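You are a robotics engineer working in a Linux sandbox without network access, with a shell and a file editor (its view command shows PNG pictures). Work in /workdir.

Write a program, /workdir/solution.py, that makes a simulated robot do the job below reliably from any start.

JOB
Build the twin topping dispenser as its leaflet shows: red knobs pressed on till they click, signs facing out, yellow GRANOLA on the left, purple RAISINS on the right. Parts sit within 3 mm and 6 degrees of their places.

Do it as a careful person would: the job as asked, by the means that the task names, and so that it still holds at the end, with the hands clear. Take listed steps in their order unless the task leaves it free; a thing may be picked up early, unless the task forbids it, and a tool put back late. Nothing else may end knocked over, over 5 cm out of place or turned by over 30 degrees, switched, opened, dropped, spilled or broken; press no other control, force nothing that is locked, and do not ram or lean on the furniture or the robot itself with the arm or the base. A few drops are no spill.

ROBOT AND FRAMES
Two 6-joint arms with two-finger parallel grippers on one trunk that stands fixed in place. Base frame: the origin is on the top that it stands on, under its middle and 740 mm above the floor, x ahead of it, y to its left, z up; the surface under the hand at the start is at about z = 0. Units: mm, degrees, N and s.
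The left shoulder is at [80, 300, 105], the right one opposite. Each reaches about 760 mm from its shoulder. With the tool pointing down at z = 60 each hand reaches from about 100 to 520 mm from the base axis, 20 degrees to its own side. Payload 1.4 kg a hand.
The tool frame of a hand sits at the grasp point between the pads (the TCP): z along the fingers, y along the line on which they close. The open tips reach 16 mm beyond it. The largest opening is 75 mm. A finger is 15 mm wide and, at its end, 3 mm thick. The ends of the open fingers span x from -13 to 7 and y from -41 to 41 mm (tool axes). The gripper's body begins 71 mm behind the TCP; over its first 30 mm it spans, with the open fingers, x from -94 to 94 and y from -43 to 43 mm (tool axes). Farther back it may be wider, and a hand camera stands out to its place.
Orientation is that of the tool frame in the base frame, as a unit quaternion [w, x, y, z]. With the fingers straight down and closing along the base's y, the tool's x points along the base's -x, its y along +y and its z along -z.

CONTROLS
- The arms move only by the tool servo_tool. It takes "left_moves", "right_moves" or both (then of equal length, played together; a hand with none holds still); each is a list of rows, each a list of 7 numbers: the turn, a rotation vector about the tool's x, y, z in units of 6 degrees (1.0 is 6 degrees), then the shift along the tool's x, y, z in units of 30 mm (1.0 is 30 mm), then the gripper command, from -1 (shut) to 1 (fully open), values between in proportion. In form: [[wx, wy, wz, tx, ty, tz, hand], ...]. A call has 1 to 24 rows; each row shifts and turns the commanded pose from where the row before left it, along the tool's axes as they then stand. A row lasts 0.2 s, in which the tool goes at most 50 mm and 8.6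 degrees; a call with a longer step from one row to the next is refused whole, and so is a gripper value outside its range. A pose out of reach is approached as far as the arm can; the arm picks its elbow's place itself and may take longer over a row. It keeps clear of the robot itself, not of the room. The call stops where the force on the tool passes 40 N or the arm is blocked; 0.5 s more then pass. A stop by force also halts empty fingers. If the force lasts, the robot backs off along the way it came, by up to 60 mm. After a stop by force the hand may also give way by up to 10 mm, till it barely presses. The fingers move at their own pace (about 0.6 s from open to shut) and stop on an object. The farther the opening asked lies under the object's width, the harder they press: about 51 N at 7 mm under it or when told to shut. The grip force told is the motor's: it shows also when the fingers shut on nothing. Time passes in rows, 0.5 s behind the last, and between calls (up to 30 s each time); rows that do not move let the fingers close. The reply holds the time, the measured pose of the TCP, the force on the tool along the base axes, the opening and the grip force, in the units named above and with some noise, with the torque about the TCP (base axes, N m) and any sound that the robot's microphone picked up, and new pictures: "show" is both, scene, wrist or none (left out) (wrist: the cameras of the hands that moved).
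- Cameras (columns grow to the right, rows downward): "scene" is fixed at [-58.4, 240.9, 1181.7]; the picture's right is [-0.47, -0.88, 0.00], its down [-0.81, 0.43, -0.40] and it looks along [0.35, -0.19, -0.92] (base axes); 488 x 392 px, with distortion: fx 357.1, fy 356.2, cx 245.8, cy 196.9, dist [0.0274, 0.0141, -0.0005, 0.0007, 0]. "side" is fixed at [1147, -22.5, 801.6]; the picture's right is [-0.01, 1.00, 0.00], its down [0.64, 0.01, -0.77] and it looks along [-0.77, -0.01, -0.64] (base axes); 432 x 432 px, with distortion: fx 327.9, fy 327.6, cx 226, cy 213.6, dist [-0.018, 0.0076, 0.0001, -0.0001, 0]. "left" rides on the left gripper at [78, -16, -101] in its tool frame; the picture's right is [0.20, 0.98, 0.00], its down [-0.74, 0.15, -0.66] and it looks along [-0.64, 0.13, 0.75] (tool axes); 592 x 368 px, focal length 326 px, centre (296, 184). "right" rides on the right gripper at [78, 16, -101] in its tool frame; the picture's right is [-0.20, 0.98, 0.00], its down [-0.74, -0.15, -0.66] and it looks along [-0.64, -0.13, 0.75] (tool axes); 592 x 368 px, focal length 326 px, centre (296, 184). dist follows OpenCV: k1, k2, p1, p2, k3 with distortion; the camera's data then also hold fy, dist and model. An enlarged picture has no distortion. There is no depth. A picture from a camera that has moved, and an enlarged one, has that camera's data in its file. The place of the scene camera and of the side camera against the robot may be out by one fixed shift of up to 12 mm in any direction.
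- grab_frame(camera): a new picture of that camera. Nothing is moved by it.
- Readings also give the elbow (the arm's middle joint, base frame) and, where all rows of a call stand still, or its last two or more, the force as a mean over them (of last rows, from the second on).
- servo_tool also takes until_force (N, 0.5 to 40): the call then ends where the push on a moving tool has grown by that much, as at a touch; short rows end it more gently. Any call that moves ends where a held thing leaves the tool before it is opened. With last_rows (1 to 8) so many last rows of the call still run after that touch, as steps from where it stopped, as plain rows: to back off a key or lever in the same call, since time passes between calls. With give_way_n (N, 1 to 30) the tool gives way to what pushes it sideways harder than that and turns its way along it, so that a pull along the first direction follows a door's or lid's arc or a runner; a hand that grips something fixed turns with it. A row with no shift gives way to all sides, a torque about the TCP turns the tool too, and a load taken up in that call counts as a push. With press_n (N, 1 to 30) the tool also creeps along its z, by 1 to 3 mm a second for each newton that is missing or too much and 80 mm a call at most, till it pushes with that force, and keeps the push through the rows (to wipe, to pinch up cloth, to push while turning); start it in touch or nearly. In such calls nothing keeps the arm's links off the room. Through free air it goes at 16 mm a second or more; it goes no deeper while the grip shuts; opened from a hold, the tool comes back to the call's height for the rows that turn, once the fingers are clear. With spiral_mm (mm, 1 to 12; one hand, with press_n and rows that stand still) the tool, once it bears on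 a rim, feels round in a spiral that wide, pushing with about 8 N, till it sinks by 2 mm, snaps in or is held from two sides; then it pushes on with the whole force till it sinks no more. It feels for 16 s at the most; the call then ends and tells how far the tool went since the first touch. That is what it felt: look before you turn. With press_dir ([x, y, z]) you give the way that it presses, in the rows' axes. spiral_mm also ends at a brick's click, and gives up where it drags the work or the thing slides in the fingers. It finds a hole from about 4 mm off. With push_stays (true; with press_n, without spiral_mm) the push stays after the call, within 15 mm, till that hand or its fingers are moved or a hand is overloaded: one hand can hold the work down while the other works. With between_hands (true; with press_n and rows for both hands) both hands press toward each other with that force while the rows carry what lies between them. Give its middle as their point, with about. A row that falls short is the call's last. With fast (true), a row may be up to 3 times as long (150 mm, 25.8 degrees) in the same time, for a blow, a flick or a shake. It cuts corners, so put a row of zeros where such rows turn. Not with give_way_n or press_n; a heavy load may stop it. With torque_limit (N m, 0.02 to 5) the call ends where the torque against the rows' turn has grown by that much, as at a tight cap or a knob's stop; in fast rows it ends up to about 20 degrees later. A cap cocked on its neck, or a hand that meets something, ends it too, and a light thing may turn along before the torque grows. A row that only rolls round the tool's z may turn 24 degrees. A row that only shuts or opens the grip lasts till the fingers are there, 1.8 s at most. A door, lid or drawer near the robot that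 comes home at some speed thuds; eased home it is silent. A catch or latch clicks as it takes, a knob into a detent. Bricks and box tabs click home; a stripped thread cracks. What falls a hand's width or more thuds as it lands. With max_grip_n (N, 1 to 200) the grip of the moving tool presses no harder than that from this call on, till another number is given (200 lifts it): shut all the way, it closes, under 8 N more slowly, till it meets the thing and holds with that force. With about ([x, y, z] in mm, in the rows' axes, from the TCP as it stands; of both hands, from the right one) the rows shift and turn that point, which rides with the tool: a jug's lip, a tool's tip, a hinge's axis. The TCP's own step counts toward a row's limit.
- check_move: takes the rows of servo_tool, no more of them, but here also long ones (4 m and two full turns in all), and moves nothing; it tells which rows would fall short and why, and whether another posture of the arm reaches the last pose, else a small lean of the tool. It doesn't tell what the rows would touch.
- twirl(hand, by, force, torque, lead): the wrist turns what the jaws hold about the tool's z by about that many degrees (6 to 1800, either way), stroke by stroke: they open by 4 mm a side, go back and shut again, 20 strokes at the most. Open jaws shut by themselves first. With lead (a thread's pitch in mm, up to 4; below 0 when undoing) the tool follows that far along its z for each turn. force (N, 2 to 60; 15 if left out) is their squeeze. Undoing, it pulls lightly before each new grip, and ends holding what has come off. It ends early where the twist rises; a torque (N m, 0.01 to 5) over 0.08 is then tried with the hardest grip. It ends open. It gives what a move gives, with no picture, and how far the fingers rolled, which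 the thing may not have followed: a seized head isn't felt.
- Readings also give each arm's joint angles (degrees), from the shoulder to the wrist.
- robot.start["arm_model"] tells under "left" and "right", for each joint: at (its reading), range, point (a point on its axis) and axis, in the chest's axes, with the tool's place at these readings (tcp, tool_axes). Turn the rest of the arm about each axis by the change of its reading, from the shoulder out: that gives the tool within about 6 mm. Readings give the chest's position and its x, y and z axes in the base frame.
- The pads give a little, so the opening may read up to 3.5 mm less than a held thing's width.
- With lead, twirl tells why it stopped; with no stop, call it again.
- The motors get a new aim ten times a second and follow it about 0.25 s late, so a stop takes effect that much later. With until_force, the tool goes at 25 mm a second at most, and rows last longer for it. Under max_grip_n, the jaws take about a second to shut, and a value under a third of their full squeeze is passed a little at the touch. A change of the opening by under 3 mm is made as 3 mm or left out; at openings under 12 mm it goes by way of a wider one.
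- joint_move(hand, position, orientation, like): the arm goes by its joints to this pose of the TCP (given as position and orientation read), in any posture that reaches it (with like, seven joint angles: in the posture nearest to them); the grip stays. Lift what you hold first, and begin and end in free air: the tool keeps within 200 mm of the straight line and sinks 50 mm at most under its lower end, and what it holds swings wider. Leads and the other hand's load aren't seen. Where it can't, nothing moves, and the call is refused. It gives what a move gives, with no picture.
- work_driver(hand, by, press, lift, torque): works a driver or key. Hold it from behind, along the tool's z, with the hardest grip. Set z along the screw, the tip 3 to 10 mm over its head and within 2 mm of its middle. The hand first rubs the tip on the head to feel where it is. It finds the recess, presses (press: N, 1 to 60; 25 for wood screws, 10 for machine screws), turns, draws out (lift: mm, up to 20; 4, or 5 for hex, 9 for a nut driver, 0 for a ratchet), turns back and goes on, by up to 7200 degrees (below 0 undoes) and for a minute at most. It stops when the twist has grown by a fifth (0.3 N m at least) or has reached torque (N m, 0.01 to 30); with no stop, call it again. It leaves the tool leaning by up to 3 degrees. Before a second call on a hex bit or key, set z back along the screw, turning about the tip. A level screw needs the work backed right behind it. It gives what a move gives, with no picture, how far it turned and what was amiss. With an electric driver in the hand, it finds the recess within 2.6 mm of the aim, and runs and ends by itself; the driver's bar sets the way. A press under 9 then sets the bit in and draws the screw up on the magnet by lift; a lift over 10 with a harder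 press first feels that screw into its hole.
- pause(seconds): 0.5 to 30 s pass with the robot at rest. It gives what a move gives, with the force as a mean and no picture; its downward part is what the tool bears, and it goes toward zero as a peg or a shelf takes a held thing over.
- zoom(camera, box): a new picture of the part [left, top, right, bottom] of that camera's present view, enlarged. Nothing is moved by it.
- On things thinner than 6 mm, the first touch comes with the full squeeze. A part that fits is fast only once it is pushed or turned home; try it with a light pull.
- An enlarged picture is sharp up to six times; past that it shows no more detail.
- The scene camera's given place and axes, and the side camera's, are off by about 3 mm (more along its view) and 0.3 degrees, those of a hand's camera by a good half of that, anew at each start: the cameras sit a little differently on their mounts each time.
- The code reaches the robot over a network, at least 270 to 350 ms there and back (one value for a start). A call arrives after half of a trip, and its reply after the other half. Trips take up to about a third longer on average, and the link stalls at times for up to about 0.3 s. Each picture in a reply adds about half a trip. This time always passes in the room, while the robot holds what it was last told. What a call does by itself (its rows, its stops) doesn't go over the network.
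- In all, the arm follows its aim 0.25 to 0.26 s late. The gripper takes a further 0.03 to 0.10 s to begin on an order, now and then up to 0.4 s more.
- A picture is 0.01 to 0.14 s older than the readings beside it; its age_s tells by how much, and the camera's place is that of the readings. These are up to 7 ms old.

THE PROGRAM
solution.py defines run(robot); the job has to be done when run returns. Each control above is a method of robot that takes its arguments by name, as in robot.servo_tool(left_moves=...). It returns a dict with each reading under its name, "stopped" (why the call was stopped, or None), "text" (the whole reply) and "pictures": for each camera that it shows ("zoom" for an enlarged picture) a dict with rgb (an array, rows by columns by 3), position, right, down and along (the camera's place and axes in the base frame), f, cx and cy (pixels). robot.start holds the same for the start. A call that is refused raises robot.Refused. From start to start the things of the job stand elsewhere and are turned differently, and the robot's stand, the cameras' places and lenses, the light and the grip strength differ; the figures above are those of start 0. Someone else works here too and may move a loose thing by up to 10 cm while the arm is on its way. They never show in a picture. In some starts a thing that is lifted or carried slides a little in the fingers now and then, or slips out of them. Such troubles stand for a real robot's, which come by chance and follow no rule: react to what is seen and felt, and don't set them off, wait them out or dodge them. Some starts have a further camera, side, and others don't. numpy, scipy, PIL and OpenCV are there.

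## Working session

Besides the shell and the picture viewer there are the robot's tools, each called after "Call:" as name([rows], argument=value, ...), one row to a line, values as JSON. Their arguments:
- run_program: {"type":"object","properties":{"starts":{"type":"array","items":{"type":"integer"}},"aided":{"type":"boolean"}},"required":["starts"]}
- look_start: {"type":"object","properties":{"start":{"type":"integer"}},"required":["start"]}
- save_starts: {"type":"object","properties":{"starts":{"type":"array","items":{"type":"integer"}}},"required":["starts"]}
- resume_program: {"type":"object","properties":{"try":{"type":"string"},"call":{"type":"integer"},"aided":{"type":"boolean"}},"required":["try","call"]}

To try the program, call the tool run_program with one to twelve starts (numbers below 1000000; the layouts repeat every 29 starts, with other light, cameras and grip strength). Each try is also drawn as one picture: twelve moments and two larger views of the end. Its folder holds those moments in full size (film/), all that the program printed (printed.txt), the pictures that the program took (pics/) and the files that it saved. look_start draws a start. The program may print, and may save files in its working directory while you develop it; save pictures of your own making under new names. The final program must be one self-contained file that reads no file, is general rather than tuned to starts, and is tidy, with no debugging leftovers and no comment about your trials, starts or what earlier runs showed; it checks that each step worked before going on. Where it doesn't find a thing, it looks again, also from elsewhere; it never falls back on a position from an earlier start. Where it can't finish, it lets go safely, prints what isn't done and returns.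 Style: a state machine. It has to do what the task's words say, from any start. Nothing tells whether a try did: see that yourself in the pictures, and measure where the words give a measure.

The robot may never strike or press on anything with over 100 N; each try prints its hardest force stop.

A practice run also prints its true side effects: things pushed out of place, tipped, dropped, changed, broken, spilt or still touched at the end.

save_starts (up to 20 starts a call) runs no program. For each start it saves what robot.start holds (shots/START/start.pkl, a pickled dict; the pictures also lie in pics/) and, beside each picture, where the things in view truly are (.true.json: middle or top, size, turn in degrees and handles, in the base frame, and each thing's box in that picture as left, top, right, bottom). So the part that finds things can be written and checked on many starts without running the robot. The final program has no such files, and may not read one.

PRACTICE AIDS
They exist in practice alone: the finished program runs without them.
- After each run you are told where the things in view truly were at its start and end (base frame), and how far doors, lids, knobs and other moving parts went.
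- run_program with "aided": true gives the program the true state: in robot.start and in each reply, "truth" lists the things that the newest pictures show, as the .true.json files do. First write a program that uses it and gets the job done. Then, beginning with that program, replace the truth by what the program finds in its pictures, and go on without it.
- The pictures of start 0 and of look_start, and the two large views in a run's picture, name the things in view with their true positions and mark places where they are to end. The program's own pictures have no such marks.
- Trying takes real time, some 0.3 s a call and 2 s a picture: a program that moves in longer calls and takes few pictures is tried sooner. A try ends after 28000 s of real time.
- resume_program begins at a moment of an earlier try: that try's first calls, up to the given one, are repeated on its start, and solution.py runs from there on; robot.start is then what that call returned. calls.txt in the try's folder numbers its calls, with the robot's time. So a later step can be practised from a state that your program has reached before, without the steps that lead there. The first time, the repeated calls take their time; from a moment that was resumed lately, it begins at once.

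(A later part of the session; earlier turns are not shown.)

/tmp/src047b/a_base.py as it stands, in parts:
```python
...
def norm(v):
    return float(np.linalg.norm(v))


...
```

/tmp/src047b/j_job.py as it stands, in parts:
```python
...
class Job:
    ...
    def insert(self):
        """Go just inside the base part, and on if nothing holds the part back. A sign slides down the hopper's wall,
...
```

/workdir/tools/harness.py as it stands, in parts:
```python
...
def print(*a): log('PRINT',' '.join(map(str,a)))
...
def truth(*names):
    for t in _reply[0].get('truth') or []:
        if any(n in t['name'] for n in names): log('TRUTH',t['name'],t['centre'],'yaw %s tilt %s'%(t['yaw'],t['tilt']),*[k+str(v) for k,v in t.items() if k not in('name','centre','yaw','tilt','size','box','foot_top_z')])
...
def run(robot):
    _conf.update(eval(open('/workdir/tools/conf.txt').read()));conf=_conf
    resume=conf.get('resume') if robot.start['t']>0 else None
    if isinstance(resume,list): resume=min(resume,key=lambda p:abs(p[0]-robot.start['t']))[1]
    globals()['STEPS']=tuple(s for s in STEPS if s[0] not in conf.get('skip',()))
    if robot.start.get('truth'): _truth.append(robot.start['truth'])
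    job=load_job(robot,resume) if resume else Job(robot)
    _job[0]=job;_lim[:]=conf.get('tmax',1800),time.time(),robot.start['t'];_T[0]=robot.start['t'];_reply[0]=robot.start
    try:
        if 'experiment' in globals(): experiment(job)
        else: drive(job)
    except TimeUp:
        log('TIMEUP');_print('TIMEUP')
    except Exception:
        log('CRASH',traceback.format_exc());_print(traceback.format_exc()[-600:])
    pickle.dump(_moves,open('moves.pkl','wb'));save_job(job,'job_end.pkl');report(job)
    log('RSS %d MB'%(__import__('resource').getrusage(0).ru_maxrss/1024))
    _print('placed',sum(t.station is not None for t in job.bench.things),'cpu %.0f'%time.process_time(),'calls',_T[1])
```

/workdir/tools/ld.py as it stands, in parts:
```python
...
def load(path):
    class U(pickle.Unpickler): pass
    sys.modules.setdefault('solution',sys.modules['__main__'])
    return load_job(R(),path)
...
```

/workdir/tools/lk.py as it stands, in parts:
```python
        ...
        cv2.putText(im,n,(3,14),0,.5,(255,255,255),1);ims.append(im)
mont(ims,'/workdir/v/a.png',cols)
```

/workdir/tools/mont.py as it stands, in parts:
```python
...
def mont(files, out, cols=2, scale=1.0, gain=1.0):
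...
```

Call:
run_program(starts=[128,129,130,131,132,133,134,135,136,137])

```text
start 128: the program ran to its end; ended at 1653 s after 944 calls; force stops 0; side effects: none; picture: runs/047_start128/film.png
truly, at the start (base frame, mm): dispenser stand middle [223.0, 82.0, 54.0], turned -18.0 degrees; catch pan middle [332.0, 398.0, 11.0], turned -98.0 degrees; black chute middle [109.0, 449.0, 19.0], turned -70.0 degrees; wheel housing middle [199.0, 339.0, 20.0], turned 105.0 degrees; paddle wheel middle [371.0, 287.0, 21.0], turned -64.0 degrees; clear hopper middle [635.0, 430.0, 53.0], turned 79.0 degrees; granola sign middle [410.0, 77.0, 22.0], turned -85.0 degrees; hopper cover middle [485.0, 295.0, 16.0], turned -90.0 degrees; catch pan middle [401.0, -325.0, 11.0], turned -54.0 degrees; black chute middle [216.0, -260.0, 19.0], turned 170.0 degrees; wheel housing middle [313.0, -100.0, 20.0], turned 152.0 degrees; paddle wheel middle [439.0, -8.0, 21.0], turned -83.0 degrees; clear hopper middle [616.0, -281.0, 53.0], turned -31.0 degrees; raisins sign middle [461.0, 82.0, 22.0], turned -85.0 degrees; hopper cover middle [473.0, -159.0, 16.0], turned 1.0 degrees; red knob middle [145.0, 251.0, 15.0], turned -47.0 degrees
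truly, at the end (base frame, mm): dispenser stand middle [223.0, 82.0, 54.0], turned -18.0 degrees; catch pan middle [150.0, 77.0, 21.0], turned -18.0 degrees; black chute middle [285.0, 63.0, 76.0], turned 79.0 degrees; wheel housing middle [285.0, 63.0, 115.0], turned -18.0 degrees; paddle wheel middle [283.0, 54.0, 127.0], turned -18.0 degrees; clear hopper middle [158.0, 99.0, 180.0], turned -18.0 degrees; granola sign middle [144.0, 53.0, 213.0], turned -18.0 degrees; hopper cover middle [284.0, 63.0, 241.0], turned -108.0 degrees; catch pan middle [276.0, 37.0, 21.0], turned -18.0 degrees; black chute middle [159.0, 101.0, 76.0], turned -103.0 degrees; wheel housing middle [159.0, 102.0, 115.0], turned 162.0 degrees; paddle wheel middle [156.0, 91.0, 127.0], turned -18.0 degrees; clear hopper middle [284.0, 60.0, 180.0], turned -18.0 degrees; raisins sign middle [268.0, 16.0, 213.0], turned -18.0 degrees; hopper cover middle [158.0, 102.0, 241.0], turned 72.0 degrees; red knob middle [270.0, 13.0, 127.0], turned -18.0 degrees
approach: the housing isn't where it was

start 129: the program ran to its end; ended at 1491 s after 915 calls; force stops 0; side effects: none; picture: runs/047_start129/film.png
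truly, at the start (base frame, mm): dispenser stand middle [322.0, 51.0, 54.0], turned -88.0 degrees; catch pan middle [153.0, 439.0, 11.0], turned -88.0 degrees; black chute middle [350.0, 290.0, 19.0], turned 20.0 degrees; wheel housing middle [502.0, 277.0, 20.0], turned -152.0 degrees; paddle wheel middle [485.0, 190.0, 21.0], turned -90.0 degrees; clear hopper middle [568.0, 402.0, 53.0], turned -54.0 degrees; granola sign middle [471.0, 111.0, 22.0], turned -87.0 degrees; hopper cover middle [349.0, 416.0, 16.0], turned -98.0 degrees; catch pan middle [128.0, -138.0, 11.0], turned 47.0 degrees; black chute middle [149.0, 189.0, 19.0], turned 165.0 degrees; wheel housing middle [324.0, -169.0, 20.0], turned 52.0 degrees; paddle wheel middle [497.0, 1.0, 21.0], turned -99.0 degrees; clear hopper middle [492.0, -285.0, 53.0], turned 1.0 degrees; raisins sign middle [523.0, 114.0, 22.0], turned -87.0 degrees; hopper cover middle [494.0, -132.0, 16.0], turned -94.0 degrees; red knob middle [248.0, 317.0, 15.0], turned 56.0 degrees
truly, at the end (base frame, mm): dispenser stand middle [322.0, 51.0, 54.0], turned -88.0 degrees; catch pan middle [293.0, 115.0, 21.0], turned -87.0 degrees; black chute middle [323.0, -14.0, 76.0], turned -65.0 degrees; wheel housing middle [324.0, -16.0, 115.0], turned -88.0 degrees; paddle wheel middle [311.0, 116.0, 127.0], turned -87.0 degrees; clear hopper middle [316.0, 117.0, 180.0], turned -87.0 degrees; granola sign middle [269.0, 116.0, 213.0], turned -87.0 degrees; hopper cover middle [324.0, -15.0, 241.0], turned -88.0 degrees; catch pan middle [298.0, -15.0, 21.0], turned -88.0 degrees; black chute middle [321.0, 117.0, 76.0], turned -177.0 degrees; wheel housing middle [320.0, 117.0, 115.0], turned 92.0 degrees; paddle wheel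 middle [313.0, -16.0, 127.0], turned -88.0 degrees; clear hopper middle [320.0, -15.0, 180.0], turned -88.0 degrees; raisins sign middle [274.0, -17.0, 213.0], turned -88.0 degrees; hopper cover middle [319.0, 117.0, 241.0], turned -87.0 degrees; red knob middle [268.0, 114.0, 127.0], turned 93.0 degrees

start 130: the program ran to its end; ended at 2187 s after 1163 calls; force stops 0; side effects: none; picture: runs/047_start130/film.png
truly, at the start (base frame, mm): dispenser stand middle [327.0, 225.0, 54.0], turned 93.0 degrees; catch pan middle [346.0, 552.0, 11.0], turned 132.0 degrees; black chute middle [171.0, 151.0, 19.0], turned 25.0 degrees; wheel housing middle [92.0, 443.0, 20.0], turned 143.0 degrees; paddle wheel middle [479.0, 279.0, 21.0], turned -86.0 degrees; clear hopper middle [536.0, 532.0, 53.0], turned 144.0 degrees; granola sign middle [458.0, 191.0, 22.0], turned -111.0 degrees; hopper cover middle [483.0, 389.0, 16.0], turned -97.0 degrees; catch pan middle [317.0, -262.0, 11.0], turned -2.0 degrees; black chute middle [102.0, 55.0, 19.0], turned 4.0 degrees; wheel housing middle [200.0, -94.0, 20.0], turned -5.0 degrees; paddle wheel middle [480.0, 49.0, 21.0], turned -73.0 degrees; clear hopper middle [491.0, -225.0, 53.0], turned 2.0 degrees; raisins sign middle [506.0, 173.0, 22.0], turned -111.0 degrees; hopper cover middle [483.0, -68.0, 16.0], turned -113.0 degrees; red knob middle [194.0, 387.0, 15.0], turned -4.0 degrees
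truly, at the end (base frame, mm): dispenser stand middle [309.0, 143.0, 54.0], turned 94.0 degrees; catch pan middle [340.0, 78.0, 21.0], turned 94.0 degrees; black chute middle [314.0, 76.0, 76.0], turned -76.0 degrees; wheel housing middle [305.0, 209.0, 115.0], turned 94.0 degrees; paddle wheel middle [316.0, 210.0, 127.0], turned 94.0 degrees; clear hopper middle [308.0, 209.0, 180.0], turned 94.0 degrees; granola sign middle [363.0, 81.0, 213.0], turned 95.0 degrees; hopper cover middle [304.0, 209.0, 241.0], turned -86.0 degrees; catch pan middle [331.0, 210.0, 21.0], turned 94.0 degrees; black chute middle [306.0, 208.0, 76.0], turned 80.0 degrees; wheel housing middle [314.0, 77.0, 115.0], turned 94.0 degrees; paddle wheel middle [324.0, 77.0, 127.0], turned 94.0 degrees; clear hopper middle [317.0, 77.0, 180.0], turned 94.0 degrees; raisins sign middle [355.0, 212.0, 213.0], turned 95.0 degrees; hopper cover middle [313.0, 77.0, 241.0], turned -86.0 degrees; red knob middle [367.0, 81.0, 127.0], turned -85.0 degrees
confirm: the stand isn't where it was

start 131: the program ran to its end; ended at 1589 s after 883 calls; force stops 0; side effects: none; picture: runs/047_start131/film.png
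truly, at the start (base frame, mm): dispenser stand middle [256.0, 62.0, 54.0], turned -148.0 degrees; catch pan middle [276.0, 461.0, 11.0], turned -85.0 degrees; black chute middle [199.0, 274.0, 19.0], turned 132.0 degrees; wheel housing middle [343.0, 250.0, 20.0], turned 15.0 degrees; paddle wheel middle [496.0, 198.0, 21.0], turned -88.0 degrees; clear hopper middle [633.0, 462.0, 53.0], turned -33.0 degrees; granola sign middle [468.0, 97.0, 22.0], turned -96.0 degrees; hopper cover middle [461.0, 339.0, 16.0], turned -78.0 degrees; catch pan middle [316.0, -331.0, 11.0], turned -178.0 degrees; black chute middle [129.0, -186.0, 19.0], turned 131.0 degrees; wheel housing middle [324.0, -118.0, 20.0], turned -180.0 degrees; paddle wheel middle [489.0, -24.0, 21.0], turned -96.0 degrees; clear hopper middle [477.0, -297.0, 53.0], turned 134.0 degrees; raisins sign middle [520.0, 92.0, 22.0], turned -96.0 degrees; hopper cover middle [485.0, -115.0, 16.0], turned -90.0 degrees; red knob middle [204.0, 374.0, 15.0], turned 160.0 degrees
truly, at the end (base frame, mm): dispenser stand middle [256.0, 62.0, 54.0], turned -148.0 degrees; catch pan middle [298.0, 121.0, 21.0], turned -147.0 degrees; black chute middle [311.0, 98.0, 76.0], turned 45.0 degrees; wheel housing middle [312.0, 98.0, 115.0], turned 33.0 degrees; paddle wheel middle [196.0, 34.0, 127.0], turned -148.0 degrees; clear hopper middle [198.0, 29.0, 180.0], turned -148.0 degrees; granola sign middle [284.0, 139.0, 213.0], turned -147.0 degrees; hopper cover middle [200.0, 27.0, 241.0], turned -148.0 degrees; catch pan middle [187.0, 50.0, 21.0], turned -148.0 degrees; black chute middle [199.0, 28.0, 76.0], turned -150.0 degrees; wheel housing middle [200.0, 26.0, 115.0], turned -148.0 degrees; paddle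 wheel middle [307.0, 107.0, 127.0], turned -147.0 degrees; clear hopper middle [311.0, 101.0, 180.0], turned -147.0 degrees; raisins sign middle [173.0, 69.0, 213.0], turned -148.0 degrees; hopper cover middle [312.0, 98.0, 241.0], turned -57.0 degrees; red knob middle [283.0, 143.0, 127.0], turned -146.0 degrees

start 132: the program ran to its end; ended at 2139 s after 1171 calls; force stops 0; side effects: none; picture: runs/047_start132/film.png
truly, at the start (base frame, mm): dispenser stand middle [209.0, 49.0, 54.0], turned 4.0 degrees; catch pan middle [389.0, 369.0, 11.0], turned -143.0 degrees; black chute middle [153.0, 296.0, 19.0], turned -178.0 degrees; wheel housing middle [445.0, 119.0, 20.0], turned -83.0 degrees; paddle wheel middle [490.0, -16.0, 21.0], turned -95.0 degrees; clear hopper middle [630.0, 354.0, 53.0], turned -51.0 degrees; granola sign middle [329.0, -102.0, 22.0], turned -110.0 degrees; hopper cover middle [459.0, 216.0, 16.0], turned -91.0 degrees; catch pan middle [306.0, -481.0, 11.0], turned -5.0 degrees; black chute middle [146.0, -146.0, 19.0], turned 166.0 degrees; wheel housing middle [207.0, -353.0, 20.0], turned 139.0 degrees; paddle wheel middle [482.0, -107.0, 21.0], turned -101.0 degrees; clear hopper middle [505.0, -491.0, 53.0], turned 28.0 degrees; raisins sign middle [378.0, -120.0, 22.0], turned -110.0 degrees; hopper cover middle [423.0, -271.0, 16.0], turned -99.0 degrees; red knob middle [209.0, 212.0, 15.0], turned 104.0 degrees
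truly, at the end (base frame, mm): dispenser stand middle [209.0, 49.0, 54.0], turned 4.0 degrees; catch pan middle [146.0, 18.0, 21.0], turned 4.0 degrees; black chute middle [143.0, 43.0, 76.0], turned 145.0 degrees; wheel housing middle [275.0, 54.0, 115.0], turned -175.0 degrees; paddle wheel middle [277.0, 43.0, 127.0], turned 6.0 degrees; clear hopper middle [276.0, 51.0, 180.0], turned 5.0 degrees; granola sign middle [146.0, -7.0, 213.0], turned 5.0 degrees; hopper cover middle [144.0, 45.0, 241.0], turned -176.0 degrees; catch pan middle [277.0, 27.0, 21.0], turned 4.0 degrees; black chute middle [276.0, 52.0, 76.0], turned -131.0 degrees; wheel housing middle [143.0, 44.0, 115.0], turned 4.0 degrees; paddle wheel middle [145.0, 33.0, 127.0], turned 4.0 degrees; clear hopper middle [144.0, 40.0, 180.0], turned 4.0 degrees; raisins sign middle [280.0, 4.0, 213.0], turned 6.0 degrees; hopper cover middle [276.0, 54.0, 241.0], turned -84.0 degrees; red knob middle [281.0, 1.0, 127.0], turned 6.0 degrees
grasp: the move stopped: stopped in row 4 (left hand): the held thing left the tool; the commanded pose is now the measured one
carry: the move stopped: stopped in row 4 (left hand): the held thing left the tool; the commanded pose is now the measured one
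grasp: the fingers shut to 55.2 mm
grasp: the fingers shut to 55.2 mm
grasp: the fingers shut to 55.4 mm
grasp: the fingers shut to 55.4 mm
grasp: the fingers shut to 55.4 mm
grasp: the fingers shut to 55.4 mm
grasp: the fingers shut to 55.4 mm

start 133: the program ran to its end; ended at 2327 s after 1268 calls; force stops 0; side effects: none; picture: runs/047_start133/film.png
truly, at the start (base frame, mm): dispenser stand middle [287.0, -4.0, 54.0], turned 87.0 degrees; catch pan middle [451.0, 339.0, 11.0], turned -177.0 degrees; black chute middle [202.0, 282.0, 19.0], turned -153.0 degrees; wheel housing middle [376.0, 197.0, 20.0], turned 132.0 degrees; paddle wheel middle [467.0, 104.0, 21.0], turned -89.0 degrees; clear hopper middle [598.0, 355.0, 53.0], turned -52.0 degrees; granola sign middle [468.0, -1.0, 22.0], turned -106.0 degrees; hopper cover middle [485.0, 195.0, 16.0], turned -90.0 degrees; catch pan middle [282.0, -380.0, 11.0], turned -75.0 degrees; black chute middle [119.0, 0.0, 19.0], turned -169.0 degrees; wheel housing middle [280.0, -255.0, 20.0], turned 19.0 degrees; paddle wheel middle [488.0, -98.0, 21.0], turned -94.0 degrees; clear hopper middle [525.0, -361.0, 53.0], turned -97.0 degrees; raisins sign middle [518.0, -16.0, 22.0], turned -106.0 degrees; hopper cover middle [443.0, -215.0, 16.0], turned 96.0 degrees; red knob middle [183.0, 175.0, 15.0], turned 92.0 degrees
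truly, at the end (base frame, mm): dispenser stand middle [286.0, -4.0, 54.0], turned 87.0 degrees; catch pan middle [316.0, 60.0, 21.0], turned 87.0 degrees; black chute middle [285.0, -69.0, 76.0], turned 129.0 degrees; wheel housing middle [284.0, -70.0, 115.0], turned 88.0 degrees; paddle wheel middle [301.0, 61.0, 127.0], turned 87.0 degrees; clear hopper middle [287.0, -71.0, 180.0], turned 88.0 degrees; granola sign middle [334.0, -73.0, 213.0], turned 88.0 degrees; hopper cover middle [290.0, 62.0, 241.0], turned -93.0 degrees; catch pan middle [310.0, -70.0, 21.0], turned 87.0 degrees; black chute middle [290.0, 62.0, 76.0], turned 172.0 degrees; wheel housing middle [290.0, 62.0, 115.0], turned -93.0 degrees; paddle wheel middle [294.0, -70.0, 127.0], turned 88.0 degrees; clear hopper middle [294.0, 61.0, 180.0], turned 87.0 degrees; raisins sign middle [341.0, 58.0, 213.0], turned 86.0 degrees; hopper cover middle [282.0, -71.0, 241.0], turned 88.0 degrees; red knob middle [344.0, 59.0, 127.0], turned -93.0 degrees
withdraw: the pan doesn't go in

start 134: the program ran to its end; ended at 1752 s after 1102 calls; force stops 0; side effects: none; picture: runs/047_start134/film.png
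truly, at the start (base frame, mm): dispenser stand middle [295.0, -110.0, 54.0], turned -88.0 degrees; catch pan middle [367.0, 220.0, 11.0], turned -89.0 degrees; black chute middle [309.0, 92.0, 19.0], turned -173.0 degrees; wheel housing middle [350.0, 308.0, 20.0], turned -87.0 degrees; paddle wheel middle [456.0, -12.0, 21.0], turned -82.0 degrees; clear hopper middle [525.0, 237.0, 53.0], turned -75.0 degrees; granola sign middle [467.0, -108.0, 22.0], turned -98.0 degrees; hopper cover middle [442.0, 99.0, 16.0], turned -96.0 degrees; catch pan middle [377.0, -483.0, 11.0], turned -5.0 degrees; black chute middle [246.0, -433.0, 19.0], turned 118.0 degrees; wheel housing middle [153.0, -357.0, 20.0], turned 173.0 degrees; paddle wheel middle [469.0, -225.0, 21.0], turned -94.0 degrees; clear hopper middle [560.0, -464.0, 53.0], turned -3.0 degrees; raisins sign middle [518.0, -115.0, 22.0], turned -98.0 degrees; hopper cover middle [453.0, -316.0, 16.0], turned -88.0 degrees; red knob middle [196.0, 135.0, 15.0], turned 15.0 degrees
truly, at the end (base frame, mm): dispenser stand middle [295.0, -110.0, 54.0], turned -88.0 degrees; catch pan middle [266.0, -46.0, 21.0], turned -87.0 degrees; black chute middle [292.0, -45.0, 76.0], turned 143.0 degrees; wheel housing middle [297.0, -175.0, 115.0], turned -88.0 degrees; paddle wheel middle [281.0, -43.0, 127.0], turned -89.0 degrees; clear hopper middle [289.0, -43.0, 180.0], turned -89.0 degrees; granola sign middle [243.0, -44.0, 213.0], turned -90.0 degrees; hopper cover middle [293.0, -44.0, 242.0], turned -89.0 degrees; catch pan middle [271.0, -176.0, 21.0], turned -88.0 degrees; black chute middle [297.0, -177.0, 76.0], turned 151.0 degrees; wheel housing middle [292.0, -44.0, 115.0], turned -88.0 degrees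; paddle wheel middle [286.0, -175.0, 127.0], turned -88.0 degrees; clear hopper middle [294.0, -176.0, 180.0], turned -88.0 degrees; raisins sign middle [246.0, -176.0, 213.0], turned -89.0 degrees; hopper cover middle [297.0, -176.0, 241.0], turned -88.0 degrees; red knob middle [238.0, -45.0, 126.0], turned 92.0 degrees
withdraw: the pan doesn't go in

start 135: the program ran to its end; ended at 1841 s after 961 calls; force stops 0; side effects: none; picture: runs/047_start135/film.png
truly, at the start (base frame, mm): dispenser stand middle [325.0, -310.0, 54.0], turned -90.0 degrees; catch pan middle [328.0, -84.0, 11.0], turned 167.0 degrees; black chute middle [302.0, 85.0, 19.0], turned -20.0 degrees; wheel housing middle [53.0, -107.0, 20.0], turned -168.0 degrees; paddle wheel middle [492.0, -203.0, 21.0], turned -101.0 degrees; clear hopper middle [522.0, 61.0, 53.0], turned -48.0 degrees; granola sign middle [448.0, -327.0, 22.0], turned -86.0 degrees; hopper cover middle [485.0, -105.0, 16.0], turned -90.0 degrees; catch pan middle [135.0, -474.0, 11.0], turned 74.0 degrees; black chute middle [117.0, -592.0, 19.0], turned 78.0 degrees; wheel housing middle [153.0, -269.0, 20.0], turned 97.0 degrees; paddle wheel middle [472.0, -457.0, 21.0], turned -77.0 degrees; clear hopper middle [563.0, -631.0, 53.0], turned 168.0 degrees; raisins sign middle [500.0, -324.0, 22.0], turned -86.0 degrees; hopper cover middle [350.0, -600.0, 16.0], turned 74.0 degrees; red knob middle [130.0, -23.0, 15.0], turned -156.0 degrees
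truly, at the end (base frame, mm): dispenser stand middle [325.0, -310.0, 54.0], turned -90.0 degrees; catch pan middle [297.0, -377.0, 21.0], turned -90.0 degrees; black chute middle [324.0, -375.0, 76.0], turned -97.0 degrees; wheel housing middle [325.0, -376.0, 115.0], turned -90.0 degrees; paddle wheel middle [315.0, -377.0, 127.0], turned -90.0 degrees; clear hopper middle [322.0, -243.0, 180.0], turned -90.0 degrees; granola sign middle [276.0, -243.0, 213.0], turned -90.0 degrees; hopper cover middle [326.0, -243.0, 241.0], turned -90.0 degrees; catch pan middle [298.0, -244.0, 21.0], turned -89.0 degrees; black chute middle [324.0, -244.0, 76.0], turned 152.0 degrees; wheel housing middle [326.0, -243.0, 115.0], turned 90.0 degrees; paddle wheel middle [317.0, -244.0, 127.0], turned -89.0 degrees; clear hopper middle [321.0, -376.0, 180.0], turned -90.0 degrees; raisins sign middle [274.0, -375.0, 213.0], turned -90.0 degrees; hopper cover middle [326.0, -375.0, 241.0], turned 90.0 degrees; red knob middle [272.0, -377.0, 127.0], turned -89.0 degrees
grasp: the fingers met something

start 136: the program ran to its end; ended at 1469 s after 853 calls; force stops 0; side effects: none; picture: runs/047_start136/film.png
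truly, at the start (base frame, mm): dispenser stand middle [332.0, 129.0, 54.0], turned -88.0 degrees; catch pan middle [378.0, 473.0, 11.0], turned 18.0 degrees; black chute middle [155.0, 180.0, 19.0], turned 149.0 degrees; wheel housing middle [322.0, 341.0, 20.0], turned 84.0 degrees; paddle wheel middle [494.0, 190.0, 21.0], turned -108.0 degrees; clear hopper middle [603.0, 451.0, 53.0], turned 67.0 degrees; granola sign middle [461.0, 92.0, 22.0], turned -93.0 degrees; hopper cover middle [482.0, 304.0, 16.0], turned -87.0 degrees; catch pan middle [227.0, -282.0, 11.0], turned 178.0 degrees; black chute middle [331.0, -152.0, 19.0], turned 95.0 degrees; wheel housing middle [173.0, 75.0, 20.0], turned -118.0 degrees; paddle wheel middle [417.0, -43.0, 21.0], turned -92.0 degrees; clear hopper middle [512.0, -351.0, 53.0], turned -152.0 degrees; raisins sign middle [513.0, 89.0, 22.0], turned -93.0 degrees; hopper cover middle [433.0, -140.0, 16.0], turned -84.0 degrees; red knob middle [220.0, 411.0, 15.0], turned -127.0 degrees
truly, at the end (base frame, mm): dispenser stand middle [332.0, 129.0, 54.0], turned -88.0 degrees; catch pan middle [308.0, 61.0, 21.0], turned -88.0 degrees; black chute middle [329.0, 195.0, 76.0], turned 168.0 degrees; wheel housing middle [329.0, 194.0, 115.0], turned 92.0 degrees; paddle wheel middle [318.0, 193.0, 127.0], turned -88.0 degrees; clear hopper middle [329.0, 63.0, 180.0], turned -87.0 degrees; granola sign middle [279.0, 192.0, 213.0], turned -88.0 degrees; hopper cover middle [329.0, 194.0, 241.0], turned -88.0 degrees; catch pan middle [303.0, 195.0, 21.0], turned -88.0 degrees; black chute middle [334.0, 62.0, 76.0], turned 157.0 degrees; wheel housing middle [334.0, 64.0, 115.0], turned -88.0 degrees; paddle wheel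 middle [322.0, 64.0, 127.0], turned -89.0 degrees; clear hopper middle [326.0, 193.0, 180.0], turned -88.0 degrees; raisins sign middle [282.0, 61.0, 213.0], turned -87.0 degrees; hopper cover middle [334.0, 64.0, 241.0], turned -87.0 degrees; red knob middle [276.0, 192.0, 127.0], turned -88.0 degrees
approach: the knob isn't where it was

start 137: the program ran to its end; ended at 1495 s after 909 calls; force stops 0; side effects: none; picture: runs/047_start137/film.png
truly, at the start (base frame, mm): dispenser stand middle [325.0, 90.0, 54.0], turned -90.0 degrees; catch pan middle [289.0, 440.0, 11.0], turned -88.0 degrees; black chute middle [168.0, 241.0, 19.0], turned 101.0 degrees; wheel housing middle [297.0, 299.0, 20.0], turned 53.0 degrees; paddle wheel middle [468.0, 196.0, 21.0], turned -87.0 degrees; clear hopper middle [537.0, 463.0, 53.0], turned 95.0 degrees; granola sign middle [457.0, 112.0, 22.0], turned -101.0 degrees; hopper cover middle [490.0, 302.0, 16.0], turned -89.0 degrees; catch pan middle [279.0, -247.0, 11.0], turned 39.0 degrees; black chute middle [184.0, -96.0, 19.0], turned 109.0 degrees; wheel housing middle [178.0, 59.0, 20.0], turned 132.0 degrees; paddle wheel middle [469.0, -29.0, 21.0], turned -94.0 degrees; clear hopper middle [658.0, -296.0, 53.0], turned 159.0 degrees; raisins sign middle [508.0, 102.0, 22.0], turned -101.0 degrees; hopper cover middle [488.0, -143.0, 16.0], turned -176.0 degrees; red knob middle [151.0, 154.0, 15.0], turned 25.0 degrees
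truly, at the end (base frame, mm): dispenser stand middle [323.0, 39.0, 54.0], turned -90.0 degrees; catch pan middle [296.0, 103.0, 21.0], turned -90.0 degrees; black chute middle [321.0, -28.0, 76.0], turned 70.0 degrees; wheel housing middle [322.0, 105.0, 115.0], turned 90.0 degrees; paddle wheel middle [311.0, 105.0, 127.0], turned -90.0 degrees; clear hopper middle [318.0, -28.0, 180.0], turned -90.0 degrees; granola sign middle [271.0, 104.0, 213.0], turned -90.0 degrees; hopper cover middle [323.0, 104.0, 241.0], turned -90.0 degrees; catch pan middle [295.0, -27.0, 21.0], turned -91.0 degrees; black chute middle [322.0, 105.0, 76.0], turned -176.0 degrees; wheel housing middle [321.0, -28.0, 115.0], turned 90.0 degrees; paddle wheel middle [311.0, -27.0, 127.0], turned -90.0 degrees; clear hopper middle [319.0, 105.0, 180.0], turned -90.0 degrees; raisins sign middle [271.0, -27.0, 213.0], turned -91.0 degrees; hopper cover middle [322.0, -27.0, 241.0], turned -180.0 degrees; red knob middle [269.0, 105.0, 127.0], turned 89.0 degrees
confirm: the stand isn't where it was
```

```bash
cd /workdir; ls runs/047_start132 | head; ls runs/047_start132/pics | wc -l; head -5 runs/047_start132/calls.txt | cut -c1-250; for s in 128 129 130 131 132 133 134 135 136 137; do echo $s $(grep -c -i "snap" runs/047_start$s/calls.txt); done
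```

```text
calls.txt
film
film.png
pics
printed.txt
solution.py
950
1 7.1 s servo_tool
2 9.9 s servo_tool
3 10.2 s zoom
4 10.7 s zoom
5 11.3 s zoom
128 0
129 0
130 0
131 0
132 0
133 0
134 0
135 0
136 0
137 0
```

View /workdir/runs/047_start132/film.png

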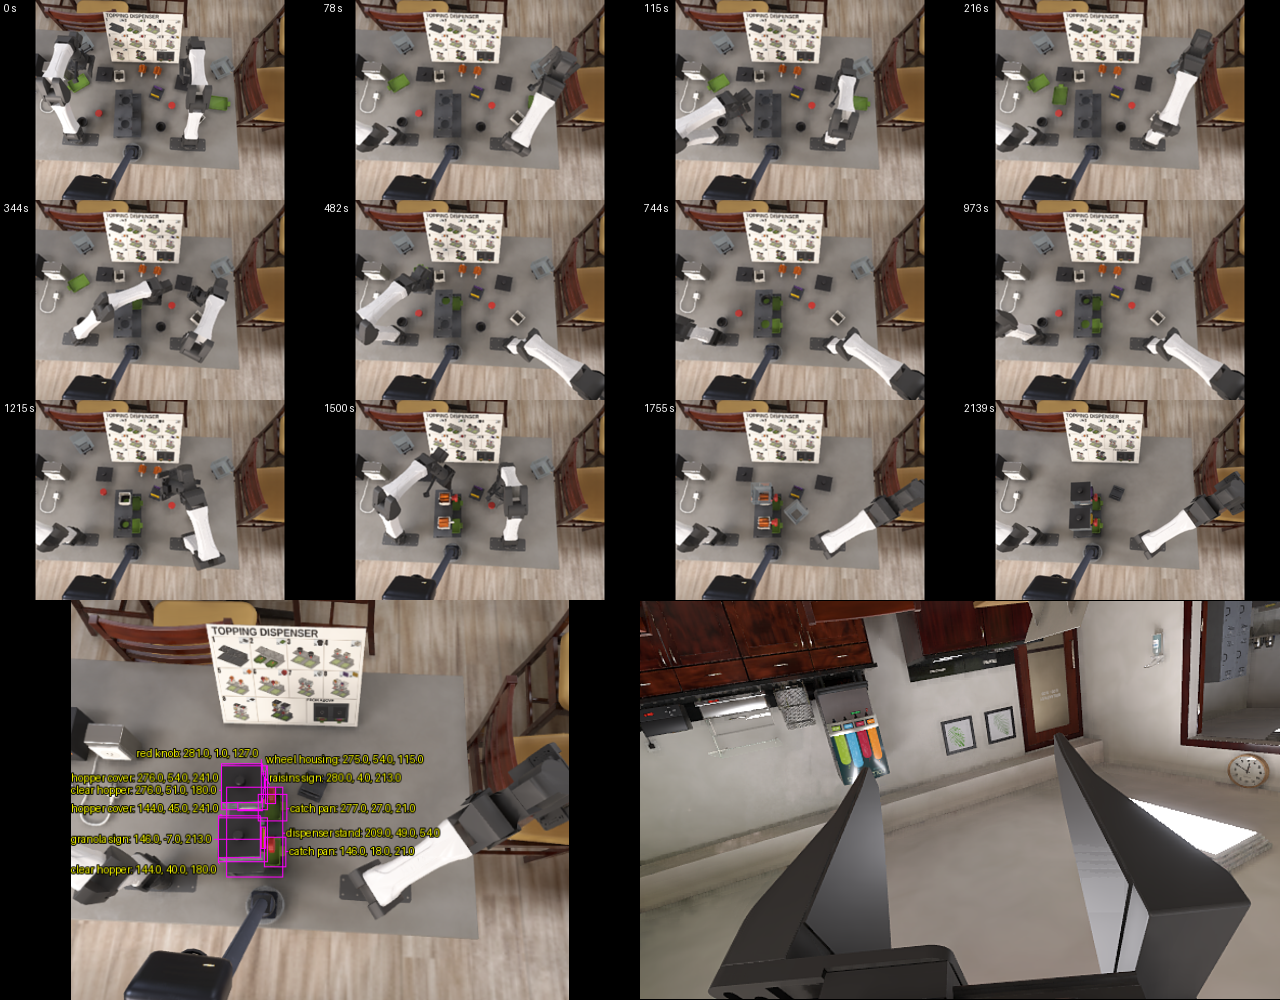

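```bash
cd /workdir && cat > tools/ends.py <<'EOF'
# ends.py file : lines "start name x y z yaw; ..." -> worst offsets in the stand's frame
import sys,numpy as np
NOM=dict(pan=(-26.5,20.6,360),chute=(0,76.4,0),housing=(0,115.4,180),wheel=(-10.5,127.6,360),hopper=(-3.9,180.6,360),granola=(-50.7,213,360),raisins=(-50.7,213,360),cover=(0,241.5,90),knob=(-53,127.6,180))
for line in open(sys.argv[1]):
    n,rest=line.split(':');T=[p.split() for p in rest.split(';')];S=np.array(T[0][1:],float);a=np.radians(S[3]);R=np.array([[np.cos(a),-np.sin(a)],[np.sin(a),np.cos(a)]]);out=[]
    for k,*v in T[1:]:
        v=np.array(v,float);x,y=(v[:2]-S[:2])@R;ny,nz,per=NOM[k];sx={'granola':-1,'raisins':1}.get(k,np.sign(x))
        out.append((np.linalg.norm([x-66*sx,y-ny,v[2]-nz]),abs((v[3]-S[3]+per/2)%per-per/2) if per else 0,k))
    w=max(out);print(n,len(out),'worst %.1f mm (%s)'%(w[0],w[2]),'worst turn %.0f'%max(o[1] for o in out))
EOF
cat > /tmp/e047.txt <<'EOF'
128: stand 223 82 54 -18; pan 150 77 21 -18; chute 285 63 76 79; housing 285 63 115 -18; wheel 283 54 127 -18; hopper 158 99 180 -18; granola 144 53 213 -18; cover 284 63 241 -108; pan 276 37 21 -18; chute 159 101 76 -103; housing 159 102 115 162; wheel 156 91 127 -18; hopper 284 60 180 -18; raisins 268 16 213 -18; cover 158 102 241 72; knob 270 13 127 -18
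129: stand 322 51 54 -88; pan 293 115 21 -87; chute 323 -14 76 -65; housing 324 -16 115 -88; wheel 311 116 127 -87; hopper 316 117 180 -87; granola 269 116 213 -87; cover 324 -15 241 -88; pan 298 -15 21 -88; chute 321 117 76 0; housing 320 117 115 92; wheel 313 -16 127 -88; hopper 320 -15 180 -88; raisins 274 -17 213 -88; cover 319 117 241 -87; knob 268 114 127 93
130: stand 309 143 54 94; pan 340 78 21 94; chute 314 76 76 0; housing 305 209 115 94; wheel 316 210 127 94; hopper 308 209 180 94; granola 363 81 213 95; cover 304 209 241 -86; pan 331 210 21 94; chute 306 208 76 0; housing 314 77 115 94; wheel 324 77 127 94; hopper 317 77 180 94; raisins 355 212 213 95; cover 313 77 241 -86; knob 367 81 127 -85
131: stand 256 62 54 -148; pan 298 121 21 -147; chute 311 98 76 45; housing 312 98 115 33; wheel 196 34 127 -148; hopper 198 29 180 -148; granola 284 139 213 -147; cover 200 27 241 -148; pan 187 50 21 -148; chute 199 28 76 0; housing 200 26 115 -148; wheel 307 107 127 -147; hopper 311 101 180 -147; raisins 173 69 213 -148; cover 312 98 241 -57; knob 283 143 127 -146
132: stand 209 49 54 4; pan 146 18 21 4; chute 143 43 76 0; housing 275 54 115 -175; wheel 277 43 127 6; hopper 276 51 180 5; granola 146 -7 213 5; cover 144 45 241 -176; pan 277 27 21 4; chute 276 52 76 0; housing 143 44 115 4; wheel 145 33 127 4; hopper 144 40 180 4; raisins 280 4 213 6; cover 276 54 241 -84; knob 281 1 127 6
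133: stand 286 -4 54 87; pan 316 60 21 87; chute 285 -69 76 0; housing 284 -70 115 88; wheel 301 61 127 87; hopper 287 -71 180 88; granola 334 -73 213 88; cover 290 62 241 -93; pan 310 -70 21 87; chute 290 62 76 0; housing 290 62 115 -93; wheel 294 -70 127 88; hopper 294 61 180 87; raisins 341 58 213 86; cover 282 -71 241 88; knob 344 59 127 -93
134: stand 295 -110 54 -88; pan 266 -46 21 -87; chute 292 -45 76 0; housing 297 -175 115 -88; wheel 281 -43 127 -89; hopper 289 -43 180 -89; granola 243 -44 213 -90; cover 293 -44 242 -89; pan 271 -176 21 -88; chute 297 -177 76 0; housing 292 -44 115 -88; wheel 286 -175 127 -88; hopper 294 -176 180 -88; raisins 246 -176 213 -89; cover 297 -176 241 -88; knob 238 -45 126 92
135: stand 325 -310 54 -90; pan 297 -377 21 -90; chute 324 -375 76 0; housing 325 -376 115 -90; wheel 315 -377 127 -90; hopper 322 -243 180 -90; granola 276 -243 213 -90; cover 326 -243 241 -90; pan 298 -244 21 -89; chute 324 -244 76 0; housing 326 -243 115 90; wheel 317 -244 127 -89; hopper 321 -376 180 -90; raisins 274 -375 213 -90; cover 326 -375 241 90; knob 272 -377 127 -89
136: stand 332 129 54 -88; pan 308 61 21 -88; chute 329 195 76 0; housing 329 194 115 92; wheel 318 193 127 -88; hopper 329 63 180 -87; granola 279 192 213 -88; cover 329 194 241 -88; pan 303 195 21 -88; chute 334 62 76 0; housing 334 64 115 -88; wheel 322 64 127 -89; hopper 326 193 180 -88; raisins 282 61 213 -87; cover 334 64 241 -87; knob 276 192 127 -88
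137: stand 323 39 54 -90; pan 296 103 21 -90; chute 321 -28 76 0; housing 322 105 115 90; wheel 311 105 127 -90; hopper 318 -28 180 -90; granola 271 104 213 -90; cover 323 104 241 -90; pan 295 -27 21 -91; chute 322 105 76 0; housing 321 -28 115 90; wheel 311 -27 127 -90; hopper 319 105 180 -90; raisins 271 -27 213 -91; cover 322 -27 241 -180; knob 269 105 127 89
EOF
python tools/ends.py /tmp/e047.txt; ls runs/047_start128/pics | grep png | tail -20 | tr '\n' ' '
cat > tools/last.py <<'EOF'
# last.py run : for each start, the hand picture near the end that shows most red + yellow + purple
import sys,glob,cv2,numpy as np,re
sys.path.insert(0,'/workdir/tools');from mont import mont
ims=[]
for d in sorted(glob.glob(f'/workdir/runs/{sys.argv[1]}_start*')):
    ps=sorted(glob.glob(d+'/pics/*.png'),key=lambda p:int(re.findall(r'(\d+)_[^/]*$',p)[0]))[-18:];best=[]
    for p in ps:
        im=cv2.imread(p);b,g,r=np.moveaxis(im.astype(int),-1,0)
        red=np.uint8((r>1.9*g)&(r>1.9*b)&(r>80)&(abs(g-b)<.25*r));n,l,st,_=cv2.connectedComponentsWithStats(red);a=np.sort(st[1:,4])[::-1]
        yel=((r>1.6*b)&(g>1.4*b)&(g>.72*r)&(g<r)&(r>90)).sum();pur=((b>1.3*g)&(r>1.1*g)&(b>50)).sum()
        best.append((min(a[1] if len(a)>1 else 0,yel,pur),p))
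    p=max(best)[1];im=cv2.imread(p);im=cv2.resize(im,(480,int(480*im.shape[0]/im.shape[1])))[:300];cv2.putText(im,d[-3:],(3,16),0,.6,(0,255,255),2);ims.append(im[...,::-1] if len(sys.argv)>2 else im)
mont(ims,'/workdir/v/a.png',3)
EOF
cat tools/mont.py | head -12; python tools/last.py 047
```

```text
128 15 worst 3.4 mm (raisins) worst turn 0
129 15 worst 2.0 mm (wheel) worst turn 1
130 15 worst 1.9 mm (chute) worst turn 1
131 15 worst 2.5 mm (wheel) worst turn 2
132 15 worst 2.5 mm (knob) worst turn 2
133 15 worst 2.6 mm (chute) worst turn 1
134 15 worst 2.5 mm (knob) worst turn 2
135 15 worst 2.6 mm (wheel) worst turn 1
136 15 worst 2.3 mm (wheel) worst turn 1
137 15 worst 2.3 mm (housing) worst turn 1
974_zoom.png 975_zoom.png 977_right.png 978_zoom.png 979_zoom.png 980_right.png 981_zoom.png 982_zoom.png 984_right.png 985_zoom.png 986_zoom.png 987_right.png 988_zoom.png 989_zoom.png 991_right.png 992_zoom.png 993_zoom.png 996_right.png 997_zoom.png 998_zoom.png import sys, cv2, numpy as np
def mont(files, out, cols=2, scale=1.0, gain=1.0):
    ims=[]
    for f in files:
        im = cv2.imread(f) if isinstance(f,str) else f
        if scale!=1: im=cv2.resize(im,None,fx=scale,fy=scale,interpolation=cv2.INTER_CUBIC if scale>1 else cv2.INTER_AREA)
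        if gain!=1: im=(255*(im/255.)**(1/gain)).astype(np.uint8)
        im=im.copy()
        if isinstance(f,str): cv2.putText(im,f.split('/')[-1][:-4],(3,12),cv2.FONT_HERSHEY_SIMPLEX,0.45,(0,255,255),1)
        ims.append(im)
    h=max(i.shape[0] for i in ims); w=max(i.shape[1] for i in ims)
    rows=(len(ims)+cols-1)//cols
```

View /workdir/v/a.png

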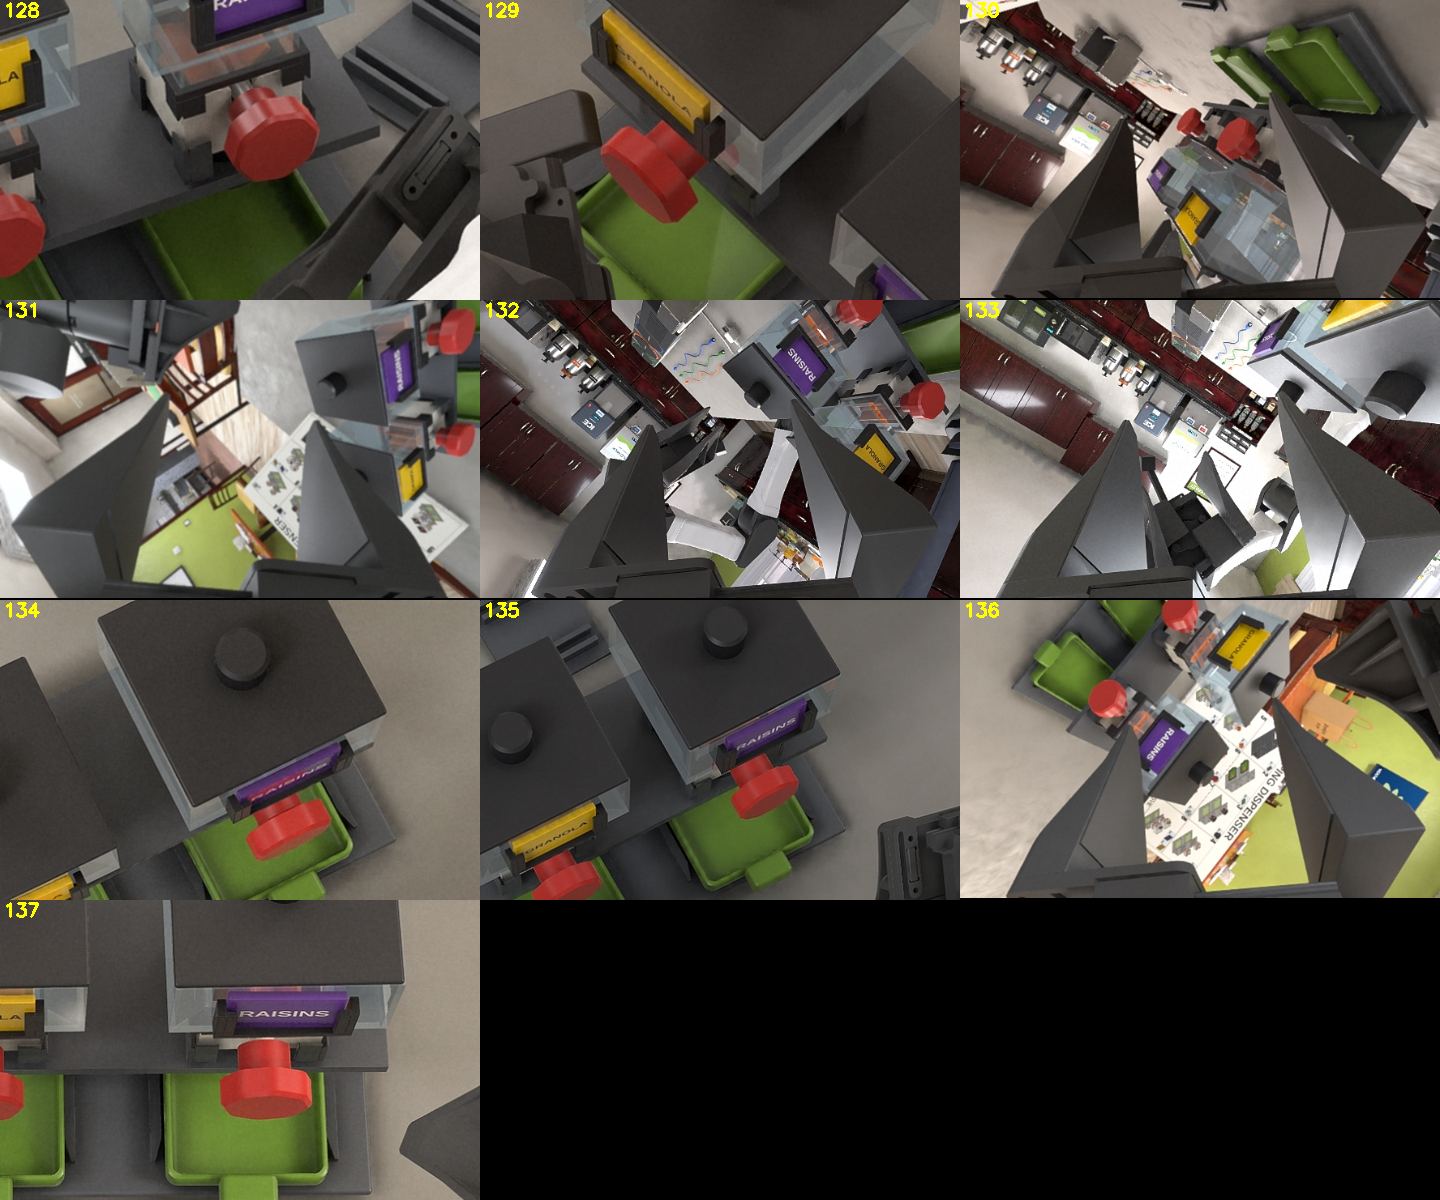

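```bash
cd /workdir && tail -22 tools/harness.py | cut -c1-260; grep -h "TRUE" runs/045_start120/log.txt | grep PRINT | cut -c1-150; tail -22 runs/045_start120/log.txt | cut -c1-150; python - <<'EOF'
import pickle
T=pickle.load(open('/workdir/tools/truth.pkl','rb'));print(T[0][:2])
EOF
```

```text
        if any(n in t['name'] for n in names): log('TRUTH',t['name'],t['centre'],'yaw %s tilt %s'%(t['yaw'],t['tilt']),*[k+str(v) for k,v in t.items() if k not in('name','centre','yaw','tilt','size','box','foot_top_z')])
def snap(job,name,cam,points=None):
    cv2.imwrite(name+'.png',job.rig.view(cam,points).rgb[...,::-1])
_conf={}
def run(robot):
    _conf.update(eval(open('/workdir/tools/conf.txt').read()));conf=_conf
    resume=conf.get('resume') if robot.start['t']>0 else None
    if isinstance(resume,list): resume=min(resume,key=lambda p:abs(p[0]-robot.start['t']))[1]
    globals()['STEPS']=tuple(s for s in STEPS if s[0] not in conf.get('skip',()))
    if robot.start.get('truth'): _truth.append(robot.start['truth'])
    job=load_job(robot,resume) if resume else Job(robot)
    _job[0]=job;_lim[:]=conf.get('tmax',1800),time.time(),robot.start['t'];_T[0]=robot.start['t'];_reply[0]=robot.start
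    try:
        if 'experiment' in globals(): experiment(job)
        else: drive(job)
    except TimeUp:
        log('TIMEUP');_print('TIMEUP')
    except Exception:
        log('CRASH',traceback.format_exc());_print(traceback.format_exc()[-600:])
    pickle.dump(_moves,open('moves.pkl','wb'));save_job(job,'job_end.pkl');report(job)
    log('RSS %d MB'%(__import__('resource').getrusage(0).ru_maxrss/1024))
    _print('placed',sum(t.station is not None for t in job.bench.things),'cpu %.0f'%time.process_time(),'calls',_T[1])
 222.8 c98 PRINT pan 1: [ 0.2  0.1  0.4  0.2 -0.8 -0.4] TRUE [ 0.1 -0.8  0.4] yaw 0 tilt 0
 339.8 c168 PRINT pan 0: [ 0.2  0.2  0.5  0.1 -0.0 -0.1] TRUE [ 0.8 -1.   0.4] yaw 1 tilt 0
 398.7 c207 PRINT chute 0: [ 0.1  0.2  0.0 -0.8  0.1 -0.4] TRUE [-1.1 -0.7 -0.4] yaw -44 tilt 0
 482.9 c267 PRINT chute 1: [ 0.2  0.2 -0.0 -0.0  0.2 -0.6] TRUE [ 0.2 -0.4 -0.4] yaw -12 tilt 0
 602.0 c332 PRINT housing 1: [-0.1 -0.0 -0.1  0.5  0.1 -0.2] TRUE [ 0.1  0.6 -0.4] yaw 0 tilt 0
 644.4 c364 PRINT housing 0: [ 0.0  0.1  0.3 -0.1 -0.7 -0.1] TRUE [-0.  -1.6 -0.4] yaw 1 tilt 0
 697.8 c400 PRINT wheel 0: [-0.4  0.0 -0.3  1.0  0.3 -0.7] TRUE [ 0.6 -1.1 -0.6] yaw 1 tilt 90
 738.9 c433 PRINT wheel 1: [-0.4 -0.0 -0.1 -0.3  1.4 -0.5] TRUE [-0.3  2.1 -0.6] yaw 0 tilt 90
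1237.2 c639 PRINT hopper 0: [-0.1 -0.1  0.2 -0.6  0.1  0.1] TRUE [ 0.2 -1.7 -0.6] yaw 0 tilt 0
1358.9 c704 PRINT hopper 1: [-0.1  0.0 -0.1 -0.5  0.6  0.3] TRUE [ 0.4  0.5 -0.6] yaw 0 tilt 0
1496.9 c788 PRINT granola 0: [-0.3  0.1  0.3 -0.8 -0.8 -0.8] TRUE [-1.6 -0.1  0. ] yaw 1 tilt 0
1585.8 c845 PRINT raisins 1: [ 0.2  0.7 -0.1  0.7  0.3  0.1] TRUE [0.6 1.2 0. ] yaw -1 tilt 0
1638.5 c884 PRINT cover 1: [-0.2 -0.1 -0.1  0.2  0.3 -0.0] TRUE [ 0.1  0.6 -1.1] yaw 0 tilt 0
1681.8 c917 PRINT cover 0: [-0.2  0.1 -0.3  0.5  0.3  0.1] TRUE [ 0.8  0.5 -1.1] yaw 0 tilt 0
1707.8 c934    mv r n9 lag [ 0.1  0.1  0.2  0.1  0.1 -1.1] F [0.5 0.2 0.6] gap 75.0
1707.8 c937   look189 ri+le+sc 1.1s d [-0.2  0.1 -0.0 -0.1 -0.2  0.0] *343/0.45 sta 802/0.44 whe 40/0.34 hou 35/0.32
1707.8 c937 == finish cpu 399
1718.2 c939    mv l n30 lag [-0.0 -0.0  0.2  1.6  1.3 -1.8] F [2.0 0.0 2.9] gap 75.0
1722.2 c940    mv r n15 lag [ 0.0  0.0 -0.2 -1.2  1.8 -2.1] F [-0.4  0.1 -0.8] gap 75.0
1722.2 c940 END pan 1 [ 0.0 -0.4 -0.3] 0.3
1722.2 c940 END pan 0 [ 0.0 -0.8  0.5] 0.6
1722.2 c940 END wheel 1 [ 0.3  1.5 -0.8] 1.4
1722.2 c940 END wheel 0 [ 1.3  0.5 -1.0] 0.1
1722.2 c940 END knob 1 [-0.1  1.2 -0.5] 1.0
1722.2 c940 END knob 0 [ 1.0  0.8 -0.2] 0.6
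1722.2 c940 END granola 0 [-1.3  0.2 -0.3] 0.7
1722.2 c940 END raisins 1 [ 0.5  1.0 -0.4] 1.3
1722.2 c940 END housing 0 [-0.5 -0.1 -0.2] 0.3
1722.2 c940 END cover 1 [ 0.1  0.7 -0.1] 0.8
1722.2 c940 END cover 0 [-0.1  1.0  0.3] 0.1
1722.2 c940 END chute 1 [ 0.0  0.2 -0.2] 0.8
1722.2 c940 END chute 0 [-1.4  0.2  0.3] 0.4
1722.2 c940 END hopper 1 [ 0.0  1.4 -0.3] 1.0
1722.2 c940 END hopper 0 [-0.9  1.3  0.2] 0.1
1722.2 c940 END housing 1 [ 0.2  0.3 -0.5] 0.7
1722.2 c940 RSS 274 MB
[{'name': 'dispenser stand', 'centre': [334.0, 2.0, 54.0], 'size': [260.0, 156.0, 108.0], 'yaw': -93.0, 'tilt': 0, 'foot_top_z': [0.0, 108.0], 'box': [0, 0, 15, 22]}, {'name': 'catch pan', 'centre': [353.0, 309.0, 11.0], 'size': [80.0, 125.0, 22.0], 'yaw': -80.0, 'tilt': 0, 'foot_top_z': [0.0, 22.0], 'box': [265, 0, 418, 110]}]
```

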